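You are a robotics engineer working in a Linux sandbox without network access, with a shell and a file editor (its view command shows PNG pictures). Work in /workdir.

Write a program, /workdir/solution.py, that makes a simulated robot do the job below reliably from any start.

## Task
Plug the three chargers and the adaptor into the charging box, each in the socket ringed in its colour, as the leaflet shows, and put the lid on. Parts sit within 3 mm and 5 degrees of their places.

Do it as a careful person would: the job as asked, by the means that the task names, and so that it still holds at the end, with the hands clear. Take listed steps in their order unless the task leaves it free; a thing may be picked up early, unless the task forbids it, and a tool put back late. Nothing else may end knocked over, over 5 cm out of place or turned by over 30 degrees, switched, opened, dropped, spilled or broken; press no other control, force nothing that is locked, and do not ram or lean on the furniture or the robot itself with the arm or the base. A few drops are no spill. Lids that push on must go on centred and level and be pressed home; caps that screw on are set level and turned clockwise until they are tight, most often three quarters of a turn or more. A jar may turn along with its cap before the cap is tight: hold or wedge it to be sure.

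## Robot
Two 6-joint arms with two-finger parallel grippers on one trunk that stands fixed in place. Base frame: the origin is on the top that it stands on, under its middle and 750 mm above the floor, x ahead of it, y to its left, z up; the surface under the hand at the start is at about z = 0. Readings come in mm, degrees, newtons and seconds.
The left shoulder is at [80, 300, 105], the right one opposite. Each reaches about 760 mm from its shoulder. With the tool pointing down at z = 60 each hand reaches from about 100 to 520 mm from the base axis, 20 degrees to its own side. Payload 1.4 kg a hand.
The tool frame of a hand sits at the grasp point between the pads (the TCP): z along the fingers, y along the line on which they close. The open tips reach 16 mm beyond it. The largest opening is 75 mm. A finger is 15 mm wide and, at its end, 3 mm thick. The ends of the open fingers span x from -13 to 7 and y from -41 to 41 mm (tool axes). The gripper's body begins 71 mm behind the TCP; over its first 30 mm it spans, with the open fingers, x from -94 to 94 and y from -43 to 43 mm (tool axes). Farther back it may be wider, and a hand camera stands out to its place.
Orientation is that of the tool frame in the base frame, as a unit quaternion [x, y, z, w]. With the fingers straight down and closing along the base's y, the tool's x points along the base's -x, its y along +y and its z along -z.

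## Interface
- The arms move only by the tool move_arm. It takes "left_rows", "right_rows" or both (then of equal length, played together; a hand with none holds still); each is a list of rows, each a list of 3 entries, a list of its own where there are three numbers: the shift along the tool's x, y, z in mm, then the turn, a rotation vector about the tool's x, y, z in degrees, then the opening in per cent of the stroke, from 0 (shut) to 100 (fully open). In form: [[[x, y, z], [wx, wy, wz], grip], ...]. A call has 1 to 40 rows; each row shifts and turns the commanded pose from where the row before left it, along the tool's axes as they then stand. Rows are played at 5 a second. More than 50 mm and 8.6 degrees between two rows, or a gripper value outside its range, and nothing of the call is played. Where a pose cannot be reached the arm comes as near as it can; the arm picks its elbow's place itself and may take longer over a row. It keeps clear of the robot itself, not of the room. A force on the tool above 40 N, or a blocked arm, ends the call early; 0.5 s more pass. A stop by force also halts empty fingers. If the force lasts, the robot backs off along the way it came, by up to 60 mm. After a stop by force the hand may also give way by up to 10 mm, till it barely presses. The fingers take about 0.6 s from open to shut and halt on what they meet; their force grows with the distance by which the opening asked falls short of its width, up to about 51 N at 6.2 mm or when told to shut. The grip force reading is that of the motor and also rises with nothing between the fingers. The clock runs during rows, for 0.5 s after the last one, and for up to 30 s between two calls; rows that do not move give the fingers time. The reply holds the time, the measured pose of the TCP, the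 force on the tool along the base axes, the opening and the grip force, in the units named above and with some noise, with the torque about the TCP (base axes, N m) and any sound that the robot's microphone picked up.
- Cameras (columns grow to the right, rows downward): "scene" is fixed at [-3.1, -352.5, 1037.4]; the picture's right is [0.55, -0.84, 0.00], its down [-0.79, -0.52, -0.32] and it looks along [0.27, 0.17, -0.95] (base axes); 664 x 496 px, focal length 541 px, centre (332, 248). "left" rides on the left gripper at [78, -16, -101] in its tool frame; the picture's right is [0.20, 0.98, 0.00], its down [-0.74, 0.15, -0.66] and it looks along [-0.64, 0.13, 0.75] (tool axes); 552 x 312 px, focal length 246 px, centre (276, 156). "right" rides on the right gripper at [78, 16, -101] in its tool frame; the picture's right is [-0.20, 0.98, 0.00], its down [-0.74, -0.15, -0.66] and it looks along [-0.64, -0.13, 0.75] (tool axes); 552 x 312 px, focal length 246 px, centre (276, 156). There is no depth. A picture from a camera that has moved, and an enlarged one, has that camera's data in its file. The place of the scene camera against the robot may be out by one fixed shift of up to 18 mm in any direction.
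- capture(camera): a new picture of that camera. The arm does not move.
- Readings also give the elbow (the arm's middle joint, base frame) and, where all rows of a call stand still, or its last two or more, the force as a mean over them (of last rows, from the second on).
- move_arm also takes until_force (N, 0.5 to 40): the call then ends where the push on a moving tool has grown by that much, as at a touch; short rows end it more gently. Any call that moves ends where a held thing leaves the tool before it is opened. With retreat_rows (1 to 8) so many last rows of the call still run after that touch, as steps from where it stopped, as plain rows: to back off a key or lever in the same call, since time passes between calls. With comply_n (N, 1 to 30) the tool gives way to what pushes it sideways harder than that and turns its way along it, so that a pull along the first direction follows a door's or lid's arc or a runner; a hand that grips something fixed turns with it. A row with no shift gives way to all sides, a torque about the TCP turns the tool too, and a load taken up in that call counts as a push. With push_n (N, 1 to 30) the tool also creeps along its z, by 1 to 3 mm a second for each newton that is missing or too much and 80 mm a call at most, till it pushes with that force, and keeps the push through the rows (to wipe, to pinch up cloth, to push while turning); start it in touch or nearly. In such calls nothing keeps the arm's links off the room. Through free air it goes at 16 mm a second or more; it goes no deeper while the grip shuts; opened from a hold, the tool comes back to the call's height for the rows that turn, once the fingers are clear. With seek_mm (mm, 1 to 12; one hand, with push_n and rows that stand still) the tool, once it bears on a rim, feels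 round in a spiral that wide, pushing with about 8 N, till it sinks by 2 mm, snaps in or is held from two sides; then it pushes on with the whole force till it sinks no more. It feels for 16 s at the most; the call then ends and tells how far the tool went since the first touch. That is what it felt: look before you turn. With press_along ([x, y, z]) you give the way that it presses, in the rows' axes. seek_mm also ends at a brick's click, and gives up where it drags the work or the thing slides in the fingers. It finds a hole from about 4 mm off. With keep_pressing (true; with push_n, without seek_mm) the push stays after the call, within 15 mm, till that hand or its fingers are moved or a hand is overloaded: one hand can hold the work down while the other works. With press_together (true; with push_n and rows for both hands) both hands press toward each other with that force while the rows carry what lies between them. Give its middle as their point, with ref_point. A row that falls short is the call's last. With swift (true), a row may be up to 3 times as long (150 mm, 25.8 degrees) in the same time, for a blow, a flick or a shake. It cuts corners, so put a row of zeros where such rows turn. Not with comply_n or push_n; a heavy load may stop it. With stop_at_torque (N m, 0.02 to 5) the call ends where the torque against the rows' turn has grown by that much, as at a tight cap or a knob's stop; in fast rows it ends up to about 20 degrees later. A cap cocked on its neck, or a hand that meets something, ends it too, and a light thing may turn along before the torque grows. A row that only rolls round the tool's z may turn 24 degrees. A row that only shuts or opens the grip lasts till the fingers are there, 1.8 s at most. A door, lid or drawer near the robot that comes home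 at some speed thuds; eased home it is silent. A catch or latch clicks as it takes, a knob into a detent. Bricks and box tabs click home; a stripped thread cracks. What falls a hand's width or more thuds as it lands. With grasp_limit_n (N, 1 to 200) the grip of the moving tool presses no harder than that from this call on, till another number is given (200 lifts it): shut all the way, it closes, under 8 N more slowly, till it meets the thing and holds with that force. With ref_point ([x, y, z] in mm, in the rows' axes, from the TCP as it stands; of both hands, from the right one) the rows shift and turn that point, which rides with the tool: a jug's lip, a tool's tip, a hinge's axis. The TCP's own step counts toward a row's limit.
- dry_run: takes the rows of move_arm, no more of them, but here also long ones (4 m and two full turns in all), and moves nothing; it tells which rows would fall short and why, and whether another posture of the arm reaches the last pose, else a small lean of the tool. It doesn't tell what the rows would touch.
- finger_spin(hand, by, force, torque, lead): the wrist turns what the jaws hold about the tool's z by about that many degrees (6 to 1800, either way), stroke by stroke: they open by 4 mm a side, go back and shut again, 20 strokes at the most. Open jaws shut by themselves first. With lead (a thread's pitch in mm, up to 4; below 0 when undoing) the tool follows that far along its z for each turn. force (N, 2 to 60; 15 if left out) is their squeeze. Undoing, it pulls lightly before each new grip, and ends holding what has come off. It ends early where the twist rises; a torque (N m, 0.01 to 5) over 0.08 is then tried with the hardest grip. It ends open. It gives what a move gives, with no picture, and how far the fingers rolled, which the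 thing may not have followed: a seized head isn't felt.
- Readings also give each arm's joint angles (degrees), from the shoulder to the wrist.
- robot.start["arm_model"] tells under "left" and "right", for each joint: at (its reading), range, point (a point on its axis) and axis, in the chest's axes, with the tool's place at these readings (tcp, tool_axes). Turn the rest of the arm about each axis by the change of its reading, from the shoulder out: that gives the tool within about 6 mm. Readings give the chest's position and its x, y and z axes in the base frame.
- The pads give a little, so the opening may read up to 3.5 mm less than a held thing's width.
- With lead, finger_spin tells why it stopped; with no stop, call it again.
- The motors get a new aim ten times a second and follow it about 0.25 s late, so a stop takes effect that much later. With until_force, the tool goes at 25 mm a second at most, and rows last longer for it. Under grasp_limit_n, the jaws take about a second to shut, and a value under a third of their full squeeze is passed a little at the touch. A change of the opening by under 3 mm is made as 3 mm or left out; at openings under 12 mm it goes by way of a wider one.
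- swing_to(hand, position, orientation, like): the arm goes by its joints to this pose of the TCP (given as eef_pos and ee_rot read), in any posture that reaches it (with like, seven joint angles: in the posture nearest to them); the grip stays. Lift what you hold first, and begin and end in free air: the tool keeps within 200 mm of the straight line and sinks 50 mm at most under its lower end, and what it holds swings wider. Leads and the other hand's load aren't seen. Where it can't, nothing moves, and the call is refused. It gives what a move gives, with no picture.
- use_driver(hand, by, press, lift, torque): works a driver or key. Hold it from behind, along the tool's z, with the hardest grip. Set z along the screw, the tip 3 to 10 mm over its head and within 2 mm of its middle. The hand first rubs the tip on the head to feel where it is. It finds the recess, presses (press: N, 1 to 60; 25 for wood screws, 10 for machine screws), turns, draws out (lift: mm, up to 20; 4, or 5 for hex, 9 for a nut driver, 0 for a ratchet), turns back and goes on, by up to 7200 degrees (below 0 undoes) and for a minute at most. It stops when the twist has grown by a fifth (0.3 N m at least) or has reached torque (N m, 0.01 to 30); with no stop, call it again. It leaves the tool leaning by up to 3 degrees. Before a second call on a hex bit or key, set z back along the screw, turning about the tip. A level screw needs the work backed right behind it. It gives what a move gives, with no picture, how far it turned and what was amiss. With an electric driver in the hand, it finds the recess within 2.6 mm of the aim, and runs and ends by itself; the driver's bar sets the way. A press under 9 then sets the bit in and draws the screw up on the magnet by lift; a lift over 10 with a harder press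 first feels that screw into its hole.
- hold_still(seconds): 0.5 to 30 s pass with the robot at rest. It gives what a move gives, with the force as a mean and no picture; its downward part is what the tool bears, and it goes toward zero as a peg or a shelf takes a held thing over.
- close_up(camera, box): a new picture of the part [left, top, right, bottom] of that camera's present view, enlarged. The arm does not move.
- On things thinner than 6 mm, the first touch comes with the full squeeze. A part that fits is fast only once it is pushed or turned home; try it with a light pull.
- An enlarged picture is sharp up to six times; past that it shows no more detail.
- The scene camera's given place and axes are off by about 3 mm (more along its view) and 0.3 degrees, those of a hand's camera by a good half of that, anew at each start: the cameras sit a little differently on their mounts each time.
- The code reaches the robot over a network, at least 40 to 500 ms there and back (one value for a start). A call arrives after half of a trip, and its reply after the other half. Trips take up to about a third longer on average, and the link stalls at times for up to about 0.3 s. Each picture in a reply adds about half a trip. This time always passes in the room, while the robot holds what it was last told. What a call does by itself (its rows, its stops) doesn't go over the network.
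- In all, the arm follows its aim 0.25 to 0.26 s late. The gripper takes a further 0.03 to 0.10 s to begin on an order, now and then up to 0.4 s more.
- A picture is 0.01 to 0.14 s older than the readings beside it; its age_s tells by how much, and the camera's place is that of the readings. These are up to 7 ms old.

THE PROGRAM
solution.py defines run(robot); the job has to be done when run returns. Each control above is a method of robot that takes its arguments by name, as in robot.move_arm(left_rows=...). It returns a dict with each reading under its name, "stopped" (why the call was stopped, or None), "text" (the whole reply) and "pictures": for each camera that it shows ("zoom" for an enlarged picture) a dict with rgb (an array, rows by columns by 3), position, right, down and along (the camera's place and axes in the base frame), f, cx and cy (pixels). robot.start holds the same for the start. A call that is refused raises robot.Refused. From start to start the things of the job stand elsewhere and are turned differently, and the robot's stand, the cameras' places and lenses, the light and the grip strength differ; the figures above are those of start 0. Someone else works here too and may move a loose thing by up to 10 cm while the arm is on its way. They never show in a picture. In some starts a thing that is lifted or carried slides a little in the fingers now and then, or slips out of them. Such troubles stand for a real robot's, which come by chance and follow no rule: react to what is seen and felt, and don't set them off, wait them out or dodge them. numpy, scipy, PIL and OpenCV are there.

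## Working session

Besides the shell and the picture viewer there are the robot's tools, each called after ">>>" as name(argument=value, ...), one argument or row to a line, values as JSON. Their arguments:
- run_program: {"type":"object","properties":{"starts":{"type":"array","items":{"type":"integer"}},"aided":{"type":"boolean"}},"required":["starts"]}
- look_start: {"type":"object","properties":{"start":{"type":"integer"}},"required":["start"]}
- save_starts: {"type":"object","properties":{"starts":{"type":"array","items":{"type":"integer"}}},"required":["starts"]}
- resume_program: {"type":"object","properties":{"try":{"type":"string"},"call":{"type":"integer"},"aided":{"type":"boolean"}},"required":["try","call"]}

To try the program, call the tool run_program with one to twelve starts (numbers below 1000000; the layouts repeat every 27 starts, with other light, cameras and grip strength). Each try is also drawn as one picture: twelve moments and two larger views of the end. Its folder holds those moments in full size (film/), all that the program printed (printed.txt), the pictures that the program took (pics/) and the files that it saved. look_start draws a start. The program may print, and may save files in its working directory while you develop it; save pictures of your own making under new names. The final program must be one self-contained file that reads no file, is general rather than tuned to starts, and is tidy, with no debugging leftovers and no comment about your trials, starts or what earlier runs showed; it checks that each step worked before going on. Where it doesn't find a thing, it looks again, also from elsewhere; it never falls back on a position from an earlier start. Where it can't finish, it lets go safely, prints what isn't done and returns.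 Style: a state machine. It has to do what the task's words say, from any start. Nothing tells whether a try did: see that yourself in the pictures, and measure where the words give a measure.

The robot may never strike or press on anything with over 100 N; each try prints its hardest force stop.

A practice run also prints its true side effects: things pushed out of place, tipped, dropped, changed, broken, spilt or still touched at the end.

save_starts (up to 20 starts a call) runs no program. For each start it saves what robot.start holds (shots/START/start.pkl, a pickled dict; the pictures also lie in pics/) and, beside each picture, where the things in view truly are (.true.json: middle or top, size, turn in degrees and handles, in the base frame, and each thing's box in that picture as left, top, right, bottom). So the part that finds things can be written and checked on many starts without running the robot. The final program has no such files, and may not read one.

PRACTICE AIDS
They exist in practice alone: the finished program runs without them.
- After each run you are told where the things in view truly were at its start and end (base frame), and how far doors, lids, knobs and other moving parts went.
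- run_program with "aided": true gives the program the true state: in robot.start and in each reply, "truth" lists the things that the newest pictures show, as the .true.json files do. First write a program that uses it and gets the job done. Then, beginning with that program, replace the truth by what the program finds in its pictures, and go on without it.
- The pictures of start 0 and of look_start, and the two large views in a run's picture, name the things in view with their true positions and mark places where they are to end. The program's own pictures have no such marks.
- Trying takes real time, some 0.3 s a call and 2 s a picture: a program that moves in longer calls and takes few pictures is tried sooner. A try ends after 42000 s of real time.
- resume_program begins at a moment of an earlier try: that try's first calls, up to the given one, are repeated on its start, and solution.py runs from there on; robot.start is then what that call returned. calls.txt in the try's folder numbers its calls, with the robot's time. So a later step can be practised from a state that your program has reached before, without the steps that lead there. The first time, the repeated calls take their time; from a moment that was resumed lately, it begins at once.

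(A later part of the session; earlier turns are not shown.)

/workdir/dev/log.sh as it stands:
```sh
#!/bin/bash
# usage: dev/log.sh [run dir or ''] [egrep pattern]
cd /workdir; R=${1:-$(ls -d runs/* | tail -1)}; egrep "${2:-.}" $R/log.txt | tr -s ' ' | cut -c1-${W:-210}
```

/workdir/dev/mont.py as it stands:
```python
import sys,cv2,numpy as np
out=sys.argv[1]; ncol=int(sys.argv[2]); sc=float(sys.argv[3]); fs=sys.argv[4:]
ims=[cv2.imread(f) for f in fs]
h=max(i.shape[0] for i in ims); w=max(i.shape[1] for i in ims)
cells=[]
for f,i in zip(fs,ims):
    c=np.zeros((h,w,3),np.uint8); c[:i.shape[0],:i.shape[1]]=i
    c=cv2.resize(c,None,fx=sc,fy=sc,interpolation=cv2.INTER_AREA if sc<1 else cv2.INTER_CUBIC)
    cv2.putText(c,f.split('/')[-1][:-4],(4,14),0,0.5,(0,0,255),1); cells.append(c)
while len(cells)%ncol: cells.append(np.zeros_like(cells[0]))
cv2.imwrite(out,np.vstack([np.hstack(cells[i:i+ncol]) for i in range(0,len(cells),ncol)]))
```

```bash
cd /workdir; dev/log.sh '' '==|!!|move \{|seated|lid|Trace|Error' | cut -c1-190
```

```text
[0] == begin t=0 real=0
[1] == survey t=0 real=1
[6] fit lid m0.79 sh1.00 st0.89 li0.93 moved [ 2.8 1.1 -2.9] [-0.6 -0.4 -1.5] err [ 0.8 2.1 -2.9]
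[18] == choose t=6 real=32
[18] == inspect t=6 real=33
[35] == choose t=75 real=68
[35] == take blue right w34 tilt -13 q[ 7. 27. -5. 65. 13. -88.] t=75 real=69
[43] move {'until_force': 14} [ 1.1 -0.3 -0.9] [-0.2 -0.2 0.1] []
[48] == bring t=94 real=82
[48] == insert socket [270. 68. 35.] tilt -12 q[ 61. 32. -17. 65. -11. 61.] t=94 real=83
[66] move {'until_force': 10} [0. 2.6 4.7] [-1.2 0.4 0.2] []
[67] == push_home t=123 real=114
[69] move {} [ 0.8 0.4 16.6] [-0.5 0.8 1.1] []
[70] move {} [ 0.9 0.5 21.9] [-0.2 0.9 1.9] []
[71] move {} [ 0.6 0. 27.5] [0.7 0.7 2. ] []
[72] move {} [ 2.8 3.3 35.2] [2.8 0.4 1.5] ['heard: snap']
[77] seated? True [-0.2 0.9 -0.8]
[77] == next_part t=142 real=134
[77] == choose t=142 real=134
[77] == inspect t=142 real=135
[80] == choose t=148 real=140
[80] == take black right w40 tilt -44 q[ 67. -4. 50. 5. 27. -29.] t=148 real=141
[88] move {'until_force': 14} [0.3 0.3 1.6] [0. 0. 0.1] []
[89] !! SETBACK the black part is not where it was
[89] == withdraw t=165 real=150
[93] == choose t=173 real=155
[93] == survey t=173 real=155
[100] == choose t=179 real=173
[100] == inspect t=179 real=174
[103] == choose t=197 real=180
[103] == take black right w40 tilt -41 q[ 68. -2. 46. 10. 26. -29.] t=197 real=181
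[110] move {'until_force': 14} [-0.2 -0.1 1.7] [-0.4 -0.1 -0.3] []
[111] !! SETBACK the black part is not where it was
[111] == withdraw t=214 real=191
[115] == choose t=221 real=195
[115] == survey t=221 real=195
[122] == choose t=228 real=215
[122] == inspect t=228 real=218
[125] == choose t=249 real=225
[125] == take black right w40 tilt -43 q[ 67. -3. 48. 7. 27. -29.] t=249 real=229
[130] move {'until_force': 14} [0.6 1.2 1.1] [-0.2 0.3 0.6] []
[131] !! SETBACK the black part is not where it was
[131] == withdraw t=265 real=238
[135] == choose t=273 real=242
[135] == survey t=273 real=242
[142] == choose t=279 real=262
[142] !! SETBACK there is no way to take the black part
[142] == withdraw t=279 real=265
[146] == choose t=300 real=270
[146] !! SETBACK there is no way to take the black part
[146] == withdraw t=300 real=273
[150] == choose t=309 real=278
[150] !! SETBACK there is no way to take the black part
[150] == withdraw t=309 real=281
[154] == choose t=318 real=287
[154] !! SETBACK there is no way to take the black part
[154] == withdraw t=318 real=290
[158] == choose t=327 real=295
[158] !! SETBACK there is no way to take the black part
[158] == withdraw t=327 real=298
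[162] == choose t=336 real=303
[162] !! SETBACK there is no way to take the black part
[162] == withdraw t=336 real=306
[166] == choose t=346 real=311
[166] !! SETBACK there is no way to take the black part
[166] == withdraw t=346 real=314
[170] == choose t=354 real=319
[170] !! SETBACK there is no way to take the black part
[170] == give_up t=354 real=322
[170] == finish t=354 real=322
[170] == report t=354 real=322
[170] Not done: the black part, the pink part, the grey part, the lid part.
```

```bash
cd /workdir && R=runs/019_start1; awk -F'[][]' '$2>=44 && $2<=131' $R/log.txt | tr -s ' ' | egrep -v 'identify black m-?0.[0-3]|==|cal ' | cut -c1-200; python3 dev/mont.py view/m.png 2 0.8 $R/f080_identify_black.jpg $R/f08[1-9]_fit_black.jpg $R/f111_fit_black.jpg
```

```text
[44] fit blue m0.65 sh0.56 st0.92 li0.88 ha0.04 pin0/0.00 moved [ 0.5 -0.3 0.7] [-0. -0. 0.1] err [ 0.6 0.4 -1.5]
[45] settle 1 [-0.6 -0.6 -0.7] [-0.1 0.4 0.3]
[48] held blue m0.56 sh0.77 st0.80 li0.74 ha0.00 pin11/0.18 moved [-0.3 1.3 -0.1] [1.5 0.5 0. ] err [ 0.5 1.6 -1.1] true [458.0, -253.0, 67.0] 0
[50] held blue m0.67 sh0.79 st0.85 li0.86 ha0.00 pin15/0.25 moved [ 0.2 -0.3 -0.3] [-0.2 1.3 0.2] err [ 2.4 0.7 -1.1] true [268.0, 68.0, 122.0] 1
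[50] fit box m0.68 sh0.60 st0.92 li0.89 moved [0.1 0.7 0.1] [ 0. 0. -0.1] err [0.5 1.2 0.1]
[52] settle 2 [ 0.2 -0. 2.3] [ 0.1 -0.1 0.3]
[53] settle 1 [ 0.1 -0.1 -1.9] [-0.1 0.2 0. ]
[54] held blue m0.70 sh0.80 st0.86 li0.90 ha0.00 pin16/0.33 moved [-0.7 -0.1 0.2] [-0.3 2.4 -0.2] err [1.1 1.3 0.3] true [269.0, 68.0, 85.0] 0
[54] fit box m0.68 sh0.52 st0.95 li0.93 moved [-0.2 0.1 0.9] [ 0. -0. 0.1] err [0.4 1.3 1. ]
[57] settle 3 [0.4 0. 1.5] [ 0.1 0.2 -0.3]
[58] held blue m0.68 sh0.75 st0.85 li0.90 ha0.00 pin17/0.52 moved [ 0.1 0.4 -0.3] [0.8 0.3 0.1] err [ 2. 1.5 -0.6] true [268.0, 68.0, 73.0] 3
[58] fit box m0.64 sh0.45 st0.95 li0.90 moved [ 0.1 0.3 -0. ] [ 0. -0. 0.] err [0.5 1.6 1. ]
[61] settle 3 [-0.3 -0.2 -2.1] [-0.2 0.5 0. ]
[62] held blue m0.67 sh0.73 st0.85 li0.90 ha0.00 pin17/0.51 moved [ 0.2 0.1 -0.2] [0.3 0.2 0.1] err [ 1. 1.8 -0.9] true [270.0, 68.0, 71.0] 3
[62] fit box m0.65 sh0.45 st0.95 li0.91 moved [-0.7 0. -0.6] [-0.1 0.1 0. ] err [-0.1 1.6 0.4]
[65] settle 3 [ 0.2 -1.3 3.4] [ 0.3 0. -0.1]
[66] move {'until_force': 10} [0. 2.6 4.7] [-1.2 0.4 0.2] []
[67] held blue m0.68 sh0.67 st0.88 li0.89 ha0.00 pin0/0.00 moved [-0.5 -0.3 -0. ] [-0.4 0.7 -0.1] err [ 2.1 1.4 -1.5] true [268.0, 68.0, 55.0] 4
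[67] fit box m0.53 sh0.30 st0.93 li0.88 moved [ 0.4 -0.3 -0. ] [ 0. 0.2 -0.1] err [0.3 1.3 0.4]
[69] move {} [ 0.8 0.4 16.6] [-0.5 0.8 1.1] []
[70] move {} [ 0.9 0.5 21.9] [-0.2 0.9 1.9] []
[71] move {} [ 0.6 0. 27.5] [0.7 0.7 2. ] []
[72] move {} [ 2.8 3.3 35.2] [2.8 0.4 1.5] ['heard: snap']
[77] fit blue m0.59 sh0.60 st0.95 li0.76 ha0.14 pin0/0.00 moved [-0.2 0.9 -0.8] [-0.2 0.3 -0.4] err [ 0. 1.4 -0.8]
[77] seated? True [-0.2 0.9 -0.8]
[80] identify black m0.58 sh0.99 st0.88 li0.83 ha0.32 pin48/0.84 moved [ 0.6 -0.7 -1.2] [ 0. 0.1 -2.4] err [-0.1 -0.4 -1.7]
[83] fit black m0.57 sh0.72 st0.92 li0.70 ha0.12 pin0/0.00 moved [-1.2 3.7 2.1] [ 0. -0.1 1.6] err [-1. 3.4 0.4]
[87] settle 4 [ 0.2 -0.5 0.3] [-0.1 -0.1 -0.3]
[88] move {'until_force': 14} [0.3 0.3 1.6] [0. 0. 0.1] []
[89] fit black m0.19 sh0.48 st0.67 li0.32 ha0.07 pin0/0.00 moved [ 0.1 -0.8 0.3] [ 0.2 -0. -0.7] err [-1. 2.6 0.7]
[89] !! SETBACK the black part is not where it was
[100] identify black m0.55 sh1.00 st0.89 li0.91 ha0.48 pin48/0.86 moved [ 0.9 -0.4 -8.8] [-0.5 -0.3 -1. ] err [ 0.6 -0.2 -8.1]
[103] identify black m0.61 sh1.00 st0.94 li0.87 ha0.33 pin48/0.88 moved [-0.9 -0.4 -0.1] [-2.1 1.9 0.6] err [-0.9 -0.8 -2.3]
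[106] fit black m0.41 sh0.72 st0.73 li0.70 ha0.13 pin0/0.00 moved [0.4 2.7 2.8] [ 0.2 -0.2 -0.3] err [-0.5 1.9 0.5]
[109] settle 3 [ 0.2 -0.6 -1.9] [-0.1 0.2 -0.1]
[110] move {'until_force': 14} [-0.2 -0.1 1.7] [-0.4 -0.1 -0.3] []
[111] fit black m0.28 sh0.56 st0.78 li0.45 ha0.21 pin0/0.00 moved [ 0.9 -0.5 -0.6] [ 0. -0.1 0.7] err [ 0.5 1.4 -0.1]
[111] !! SETBACK the black part is not where it was
[122] identify black m0.56 sh1.00 st0.89 li0.91 ha0.47 pin48/0.86 moved [ 0.9 -0.4 -8.8] [-0.5 -0.3 -1. ] err [ 0.6 -0.2 -8.1]
[125] identify black m0.63 sh1.00 st0.91 li0.84 ha0.30 pin48/0.88 moved [ 0.1 0.1 -1.3] [-0.5 0.2 -2.2] err [-1.1 -0.3 -2.1]
[128] fit black m0.55 sh0.72 st0.91 li0.67 ha0.12 pin0/0.00 moved [-0. 3.3 2.7] [ 0.4 -0.3 1.6] err [-0.8 3.1 0.6]
[129] settle 1 [ 0.2 -0.4 0.1] [-0.3 0.3 -0.2]
[130] move {'until_force': 14} [0.6 1.2 1.1] [-0.2 0.3 0.6] []
[131] fit black m0.15 sh0.42 st0.61 li0.37 ha0.07 pin0/0.00 moved [0.1 0.2 0.2] [-0.1 0. -0.5] err [-0.8 3.3 0.8]
[131] !! SETBACK the black part is not where it was
```

View /workdir/view/m.png

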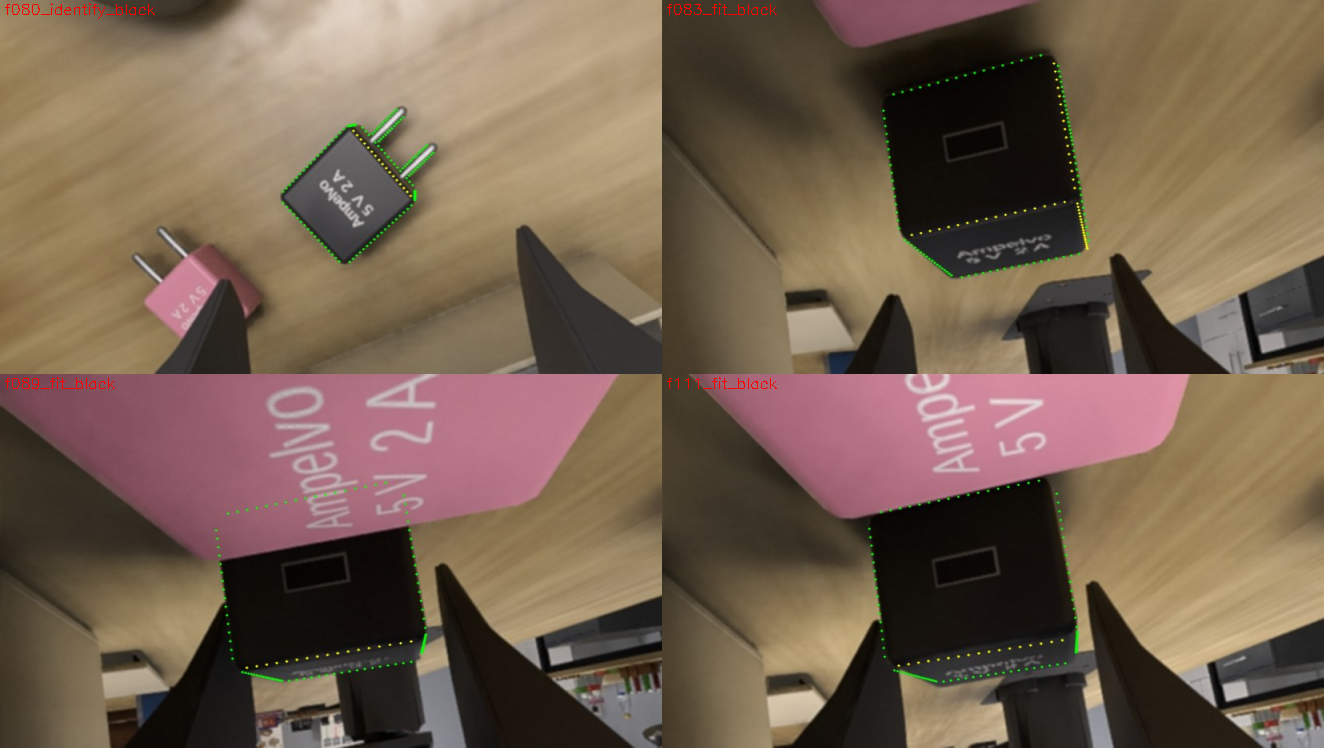

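```bash
cd /workdir && wc -l src/*.py dev/*.py && cat src/10_geometry.py src/30_kinematics.py src/35_things.py
```

```text
   168 src/10_geometry.py
   108 src/30_kinematics.py
    96 src/35_things.py
   155 src/40_arm.py
   289 src/50_vision.py
   259 src/55_eyes.py
   311 src/60_planning.py
   452 src/70_job.py
    65 dev/boxfit.py
    24 dev/calfit.py
    22 dev/colstat.py
    47 dev/exp1.py
    29 dev/exp2.py
    24 dev/exp3.py
    14 dev/exp4.py
    22 dev/fake.py
    43 dev/kin.py
    11 dev/mont.py
    15 dev/plantest.py
    10 dev/showlog.py
  1838 dev/sol.py
    19 dev/stiff.py
    14 dev/summ.py
    16 dev/t1.py
    26 dev/t2.py
    17 dev/t3.py
    14 dev/t4.py
   102 dev/tail.py
    22 dev/truth.py
    20 dev/vis.py
    17 dev/vt.py
    20 dev/why.py
  4289 total
"""Plug three chargers and an adaptor into the charging box and put the lid on.

A lying plug cannot be pushed into a socket with the grasp that lifts it, so it
is stood in the slot of the charger holder and taken again from above.  The
joint readings are too coarse for the pin holes: every grasp and insertion is
aimed by fitting the things' edges in the hand camera's pictures.

Lengths are in mm, poses are 4 x 4 matrices in the base frame.
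"""
import itertools
import math

import cv2
import numpy as np
from scipy import ndimage
from scipy.optimize import least_squares
from scipy.spatial import ConvexHull
from scipy.spatial.transform import Rotation


class Setback(Exception):
    """A step did not work out; the state machine decides what comes next."""


# ---------------------------------------------------------------- geometry

def pose(rotation=None, position=(0, 0, 0)):
    out = np.eye(4)
    if rotation is not None:
        out[:3, :3] = rotation
    out[:3, 3] = position
    return out


def shift(x=0.0, y=0.0, z=0.0):
    return pose(None, (x, y, z))


def spin(axis, radians):
    """Turns about coordinate axis 0, 1 or 2, for one angle or an array of them."""
    radians = np.asarray(radians, float)
    out = np.tile(np.eye(4), radians.shape + (1, 1))
    i, j = (axis + 1) % 3, (axis + 2) % 3
    out[..., i, i] = out[..., j, j] = np.cos(radians)
    out[..., j, i] = np.sin(radians)
    out[..., i, j] = -np.sin(radians)
    return out


def turn(axis, degrees):
    return spin("xyz".index(axis), np.radians(degrees))


def inverse(a):
    return np.linalg.inv(a)


def carry(a, points):
    """Points (n, 3) moved by one pose or by a stack of poses."""
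    moved = np.asarray(points, float) @ np.swapaxes(a[..., :3, :3], -1, -2)
    return moved + (a[:3, 3] if a.ndim == 2 else a[..., None, :3, 3])


def unit(v):
    v = np.asarray(v, float)
    return v / np.maximum(np.linalg.norm(v, axis=-1, keepdims=True), 1e-9)


def nudged(a, step):
    """The pose shifted by step[:3] and turned about its origin by step[3:]."""
    return pose(cv2.Rodrigues(np.asarray(step[3:], float))[0] @ a[:3, :3], a[:3, 3] + step[:3])


def offset(a, b):
    """The step for which nudged(a, step) is b."""
    return np.r_[b[:3, 3] - a[:3, 3], Rotation.from_matrix(b[:3, :3] @ a[:3, :3].T).as_rotvec()]


def gap(a, b):
    """Distance and angle (degrees) between two poses."""
    step = offset(a, b)
    return np.linalg.norm(step[:3]), math.degrees(np.linalg.norm(step[3:]))


def heading(a):
    return math.degrees(math.atan2(a[1, 0], a[0, 0]))


def standing(x, y, yaw=0.0, z=0.0):
    return shift(x, y, z) @ turn("z", yaw)


def covered(planes, eye, points, skin):
    """Which points a convex body (rows of normal and offset, shrunk by skin) hides from the eye."""
    rate = (points - eye) @ planes[:, :3].T
    at = -(planes[:, :3] @ eye + planes[:, 3] + skin) / np.where(np.abs(rate) < 1e-9, 1e-9, rate)
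    enter, leave = np.where(rate < 0, at, -np.inf).max(1), np.where(rate >= 0, at, np.inf).min(1)
    return (enter < leave) & (enter < 1) & (leave > 0)


class Block:
    """A cuboid with rounded edges; paint names its colour."""

    def __init__(self, low, high, radius=0.0, paint=None, frame=None):
        low, high = np.array(low, float), np.array(high, float)
        self.half = (high - low) / 2
        self.radius, self.paint = radius, paint
        self.frame = (np.eye(4) if frame is None else frame) @ pose(None, (low + high) / 2)

    def at(self, frame):
        return Block(-self.half, self.half, self.radius, self.paint, frame @ self.frame)

    def corners(self):
        return carry(self.frame, self.half * list(itertools.product((-1, 1), repeat=3)))

    def distance(self, points):
        over = np.abs((points - self.frame[:3, 3]) @ self.frame[:3, :3]) - self.half + self.radius
        return np.linalg.norm(np.maximum(over, 0), axis=-1) + np.minimum(over.max(-1), 0) - self.radius

    def hides(self, eye, points, skin):
        normals = np.vstack([self.frame[:3, :3].T, -self.frame[:3, :3].T])
        planes = np.c_[normals, -normals @ self.frame[:3, 3] - np.tile(self.half, 2)]
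        return covered(planes, eye, points, skin)

    def edges(self, eye, spacing):
        """Rows of point, direction, outward normal and weight along the edges that face the eye."""
        eye, core = carry(inverse(self.frame), eye), self.half - self.radius
        rows = [np.empty((0, 10))]
        for axis, a, b in itertools.product(range(3), (-1, 1), (-1, 1)):
            pair, signs = [(axis + 1) % 3, (axis + 2) % 3], np.array([a, b])
            ray = signs * core[pair] - eye[pair]
            facing = signs * ray < 0
            length = core[axis] - 0.7
            if length < 1 or not facing.any() or (facing.all() and not core[pair].any()):
                continue
            outward = unit(signs if facing.all() else (-ray[1], ray[0]))
            outward = outward * np.sign(outward @ signs)
            edge = np.zeros((int(math.sqrt(60 * length) / spacing) + 2, 10))
            edge[:, axis], edge[:, 3 + axis] = np.linspace(-length, length, len(edge)), 1
            edge[:, pair], edge[:, 6 + np.array(pair)] = signs * core[pair] + self.radius * outward, outward
            edge[:, 9] = 0.4 if facing.all() else 1.0
            rows.append(edge)
        rows, axes = np.vstack(rows), self.frame[:3, :3].T
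        return np.c_[carry(self.frame, rows[:, :3]), rows[:, 3:6] @ axes, rows[:, 6:9] @ axes, rows[:, 9]]

    def patches(self, eye, spacing):
        """Points spread over the faces that look toward the eye."""
        eye, inner = carry(inverse(self.frame), eye), np.maximum(self.half - 3, 0)
        points = [np.empty((0, 3))]
        for axis in np.flatnonzero(np.abs(eye) - self.half > 0.25 * np.linalg.norm(eye)):
            ticks = [np.linspace(-h, h, int(2 * h / spacing) + 2) for h in inner]
            ticks[axis] = [math.copysign(self.half[axis], eye[axis])]
            points.append(list(itertools.product(*ticks)))
        return carry(self.frame, np.vstack(points))


class Post(Block):
    """An upright cylinder."""

    def __init__(self, foot, radius, height):
        super().__init__((-radius, -radius, 0), (radius, radius, height), frame=foot)

    def distance(self, points):
        local = points - self.frame[:3, 3]
        over = np.stack([np.hypot(local[..., 0], local[..., 1]), np.abs(local[..., 2])], -1) - self.half[1:]
        return np.linalg.norm(np.maximum(over, 0), axis=-1) + np.minimum(over.max(-1), 0)


# ---------------------------------------------------------------- an arm's shape

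BASES = {"left": np.array([60.0, 300.0, 0.0]), "right": np.array([60.0, -300.0, 0.0])}
SHOULDER, UPPER_ARM, FOREARM, WRIST = (20.0, 105.0), 264.0, (245.0, 60.0), 74.0
FLANGE = turn("y", 90) @ shift(44.0, 0, 166.3)
JOINT_LIMITS = np.radians([[-140, 140], [-80, 110], [-66, 85], [-88, 88], [-72, 72], [-118, 118]])
STIFFNESS = np.array([80, 80, 80, 10, 10, 10]) * 1e3  # of the joints, N mm a radian
STROKE = 75.0
FINGER_BACK = ([-75, -56, -50, -32, 16], [-96, -96, -75, -48, -6])  # tool z, x of the slanted edge
FINGER_THICKNESS = ([-75, -52, -12, 16], [21, 21, 7, 3])
FINGER_FRONT, FINGER_TIP = 7.0, 16.0


def camera_mount(side):
    s = 1 if side == "right" else -1
    axes = [[-0.203 * s, 0.9792, 0], [-0.7385, -0.153 * s, -0.6567], [-0.643, -0.1333 * s, 0.7542]]
    return pose(Rotation.from_matrix(np.array(axes).T).as_matrix(), (77.8, 16.05 * s, -101.35))


def link_frames(q):
    """Frames of upper arm, forearm, wrist and tool over the arm's base, for joints (..., 6)."""
    q = np.moveaxis(np.asarray(q, float), -1, 0)
    upper = spin(2, q[0]) @ shift(SHOULDER[0], 0, SHOULDER[1]) @ spin(1, q[1])
    fore = upper @ shift(z=UPPER_ARM) @ spin(1, q[2])
    wrist = fore @ shift(FOREARM[0], 0, FOREARM[1]) @ spin(1, q[3])
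    return upper, fore, wrist, wrist @ shift(WRIST) @ spin(2, q[4]) @ spin(0, q[5]) @ FLANGE


def solve_joints(tool):
    """Joints for tool poses (..., 4, 4) over the arm's base; NaN beyond its length."""
    hub = tool @ inverse(FLANGE)
    yaw = np.arctan2(hub[..., 1, 3], hub[..., 0, 3])
    hub = spin(2, -yaw) @ hub
    pitch = np.arctan2(-hub[..., 2, 0], hub[..., 0, 0])
    out = hub[..., 0, 3] - SHOULDER[0] - WRIST * np.cos(pitch)
    up = hub[..., 2, 3] - SHOULDER[1] + WRIST * np.sin(pitch)
    span = np.hypot(out, up)
    cosine = (UPPER_ARM ** 2 + span ** 2 - math.hypot(*FOREARM) ** 2) / (2 * UPPER_ARM * span)
    lean = np.arctan2(out, up) - np.arccos(np.where(np.abs(cosine) <= 1, cosine, np.nan))
    slope = np.arctan2(UPPER_ARM * np.cos(lean) - up, out - UPPER_ARM * np.sin(lean))
    slope = slope + math.atan2(FOREARM[1], FOREARM[0])
    return np.stack([yaw, lean, slope - lean, pitch - slope,
                     np.arcsin(np.clip(hub[..., 1, 0], -1, 1)),
                     np.arctan2(-hub[..., 1, 2], hub[..., 1, 1])], -1)


def joint_margin(q):
    """Degrees to the nearest joint limit; negative where the joints cannot be had."""
    margin = np.minimum(q - JOINT_LIMITS[:, 0], JOINT_LIMITS[:, 1] - q).min(-1)
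    return np.degrees(np.nan_to_num(margin, nan=-1.0))


def push_lead(q, point):
    """How far joints (..., 6) must be led for each newton that a point of the tool bears straight down.

    The joints are springs of unlike stiffness: a command that merely lies deeper would tip the tool.
    """
    nearby = np.asarray(q)[..., None, :] + 1e-4 * np.vstack([np.zeros(6), np.eye(6)])
    heights = link_frames(nearby)[3][..., 2, :] @ np.r_[point, 1]
    return (heights[..., :1] - heights[..., 1:]) / 1e-4 / STIFFNESS


def in_rows(corners):
    """A path of joint readings cut into rows, with a short rest at each corner."""
    rows = []
    for a, b in zip(corners[:-1], corners[1:]):
        tools = link_frames(np.linspace(a, b, 9))[3]
        distance, angle = np.max([gap(s, t) for s, t in zip(tools[:-1], tools[1:])], 0) * 8
        count = math.ceil(max(distance / 35, angle / 7.5, 1e-6))
        rows += list(np.linspace(a, b, count + 1)[1:]) + [b] * (count > 1)
    return np.array(rows + [corners[-1]])


def hand_balls(side, opening):
    """Balls (x, y, z, radius) that fill the hand, swollen by the doubt about its turn."""
    balls = []
    for z in (14, 9, 3, -4, -12, -21, -31, -42, -54, -64):
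        radius = np.interp(z, *FINGER_THICKNESS) / 2
        low, high = np.interp(z, *FINGER_BACK) + radius, FINGER_FRONT - radius
        for x in np.linspace(low, high, int((high - low) / (3 + radius)) + 2):
            balls += [(x, s * (opening / 2 + radius), z, radius) for s in (-1, 1)]
    balls += [(x, y, -80, 17) for x in np.linspace(-82, -7, 4) for y in (-30, -10, 10, 30)]
    balls += [(-44, 0, -110, 31), (-44, 0, -140, 31), (-44, 0, -170, 36), (-83, 0, -185, 38),
              (-86, 0, -104, 16)]
    lens = np.array([88, 18 if side == "right" else -18, -112])
    balls += [(*((1 - t) * np.array([-15, 0, -126]) + t * lens), 7) for t in np.linspace(0.15, 0.8, 6)]
    balls = np.array(balls + [(*lens, 17)], float)
    balls[:, 3] += 0.025 * np.linalg.norm(balls[:, :3], axis=1)
    return balls


LINK_BALLS = (np.array([(0, 0, z, 42) for z in np.linspace(40, UPPER_ARM, 6)]),
              np.array([(x, 0, FOREARM[1], 38) for x in np.linspace(45, FOREARM[0], 6)]),
              np.array([(40, 0, 20, 42)]))


def finger_outlines(opening, margin=1.5):
    """Corner points of convex pieces that cover the fingers and the palm in a picture."""
    pieces = []
    for s in (-1, 1):
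        for levels in ((FINGER_TIP + margin, -12), (-12, -32, -52, -75)):
            pieces.append(np.array([
                (x, s * (opening / 2 + y), z) for z in levels
                for x in (FINGER_FRONT + margin, np.interp(z, *FINGER_BACK) - margin)
                for y in (-margin, np.interp(z, *FINGER_THICKNESS) + margin)]))
    return pieces + [Block((-96, -60, -75), (FINGER_FRONT, 60, -62)).corners()]


# ---------------------------------------------------------------- the things

PIN_LENGTH, PIN_SPACING, PIN_RADIUS = 19.0, 19.0, 2.0
BOX_HEIGHT, STRIP_TOP, RAIL_TOP = 82.0, 34.5, 27.0
RING_RADII, HOLE_RADIUS = (16.2, 21.0), 3.0
LID_LIP, LID_TOP, HANDLE_TOP, HANDLE_WIDTH = 6.0, 10.0, 35.0, 12.0
SOCKETS = {"blue": 88.0, "black": 36.0, "pink": -16.0, "grey": -68.0}  # in the leaflet's order


class Thing:
    """A rigid thing made of blocks; pose is None until it has been seen.

    Its marks are flat rings: (middle, inner radius, outer radius, paint).
    """

    def __init__(self, name, blocks, spacing, marks=()):
        self.name, self.blocks, self.spacing, self.marks = name, blocks, spacing, marks
        self.pose, self.middle = None, np.zeros(3)
        self.not_at = []  # places where something else was taken for it

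    def centre(self):
        return carry(self.pose, self.middle)

    def corners(self, at=None):
        return np.vstack([block.corners() for block in self.solids(at)])

    def solids(self, at=None):
        return [block.at(self.pose if at is None else at) for block in self.blocks]

    def surface(self, spacing=9.0):
        """Points along the blocks' edges, to test the thing when it is carried."""
        points = []
        for block in self.blocks:
            ticks = [np.linspace(-h, h, max(2, int(2 * h / spacing) + 1)) for h in block.half]
            grid = np.array(list(itertools.product(*ticks)))
            points.append(carry(block.frame, grid[(np.abs(grid) >= block.half - 1e-6).sum(1) >= 2]))
        return np.vstack(points)


class Plug(Thing):
    """Origin between the pins' roots, x along the pair of pins, pins along -z."""

    def __init__(self, name, width, depth, height, overhang=0.0):
        size, middle = np.array([width, depth, height]), np.array([-overhang, 0, height / 2])
        pins = [Block((x - PIN_RADIUS, -PIN_RADIUS, -PIN_LENGTH), (x + PIN_RADIUS, PIN_RADIUS, 0), PIN_RADIUS)
                for x in (-PIN_SPACING / 2, PIN_SPACING / 2)]
        super().__init__(name, [Block(middle - size / 2, middle + size / 2, 2.5, name)] + pins, 2.0)
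        self.size, self.middle, self.symmetric = size, middle, overhang == 0

    def resting(self, face, x, y, yaw, floor=0.0):
        """Its pose with a face of LIES on a level floor and its body's middle over x, y."""
        turned = turn("z", yaw) @ LIES[face]
        height = floor + np.abs(turned[2, :3]) @ self.size / 2
        return shift(x, y, height) @ turned @ pose(None, -self.middle)

    def face(self):
        return max(LIES, key=lambda name: LIES[name][2, :3] @ self.pose[2, :3])


LIES = {"back": turn("x", 90), "front": turn("x", -90), "left": turn("y", -90),
        "right": turn("y", 90), "top": turn("x", 180), "bottom": np.eye(4)}


def make_plugs():
    return [Plug("blue", 34, 26, 34), Plug("black", 40, 34, 42),
            Plug("pink", 36, 28, 38), Plug("grey", 66, 40, 36, overhang=14.0)]


def make_box():
    """Origin under its middle, y along the row of sockets toward the blue one."""
    walls = [Block((x, -130, 0), (x + 3, 130, BOX_HEIGHT), 0.5) for x in (-55, 52)]
    walls += [Block((-52, y, 0), (52, y + 3, BOX_HEIGHT), 0.5) for y in (-130, 127)]
    marks = [((0, y, STRIP_TOP), *RING_RADII, name) for name, y in SOCKETS.items()]
    marks += [((0, y + s * PIN_SPACING / 2, STRIP_TOP), 0, HOLE_RADIUS, None)
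              for y in SOCKETS.values() for s in (-1, 1)]
    return Thing("box", walls + [Block((-25.5, -102, 0), (25.5, 118, STRIP_TOP), 1.0, "white")], 4.5, marks)


def make_holder():
    """Origin under its middle, x along the slot."""
    rails = [Block((-135, y, 4), (135, y + 20, RAIL_TOP), 0.5, "brown") for y in (-24.5, 4.5)]
    return Thing("holder", rails + [Block((-140, -30, 0), (140, 30, 4), 0.5)], 3.5)


def make_lid():
    """Origin under its middle, x along its length."""
    return Thing("lid", [
        Block((-131, -56, LID_LIP), (131, 56, LID_TOP), 0.5, "pale"),
        Block((-45, -HANDLE_WIDTH / 2, LID_TOP), (45, HANDLE_WIDTH / 2, HANDLE_TOP), 2.0, "brown")], 3.0)


def make_feet():
    """The plates that the arms stand on."""
    return Thing("feet", [Block((x - 36, y - 100, 0), (x + 36, y + 100, 4), 0.5) for x, y, _ in BASES.values()], 3.0)
```

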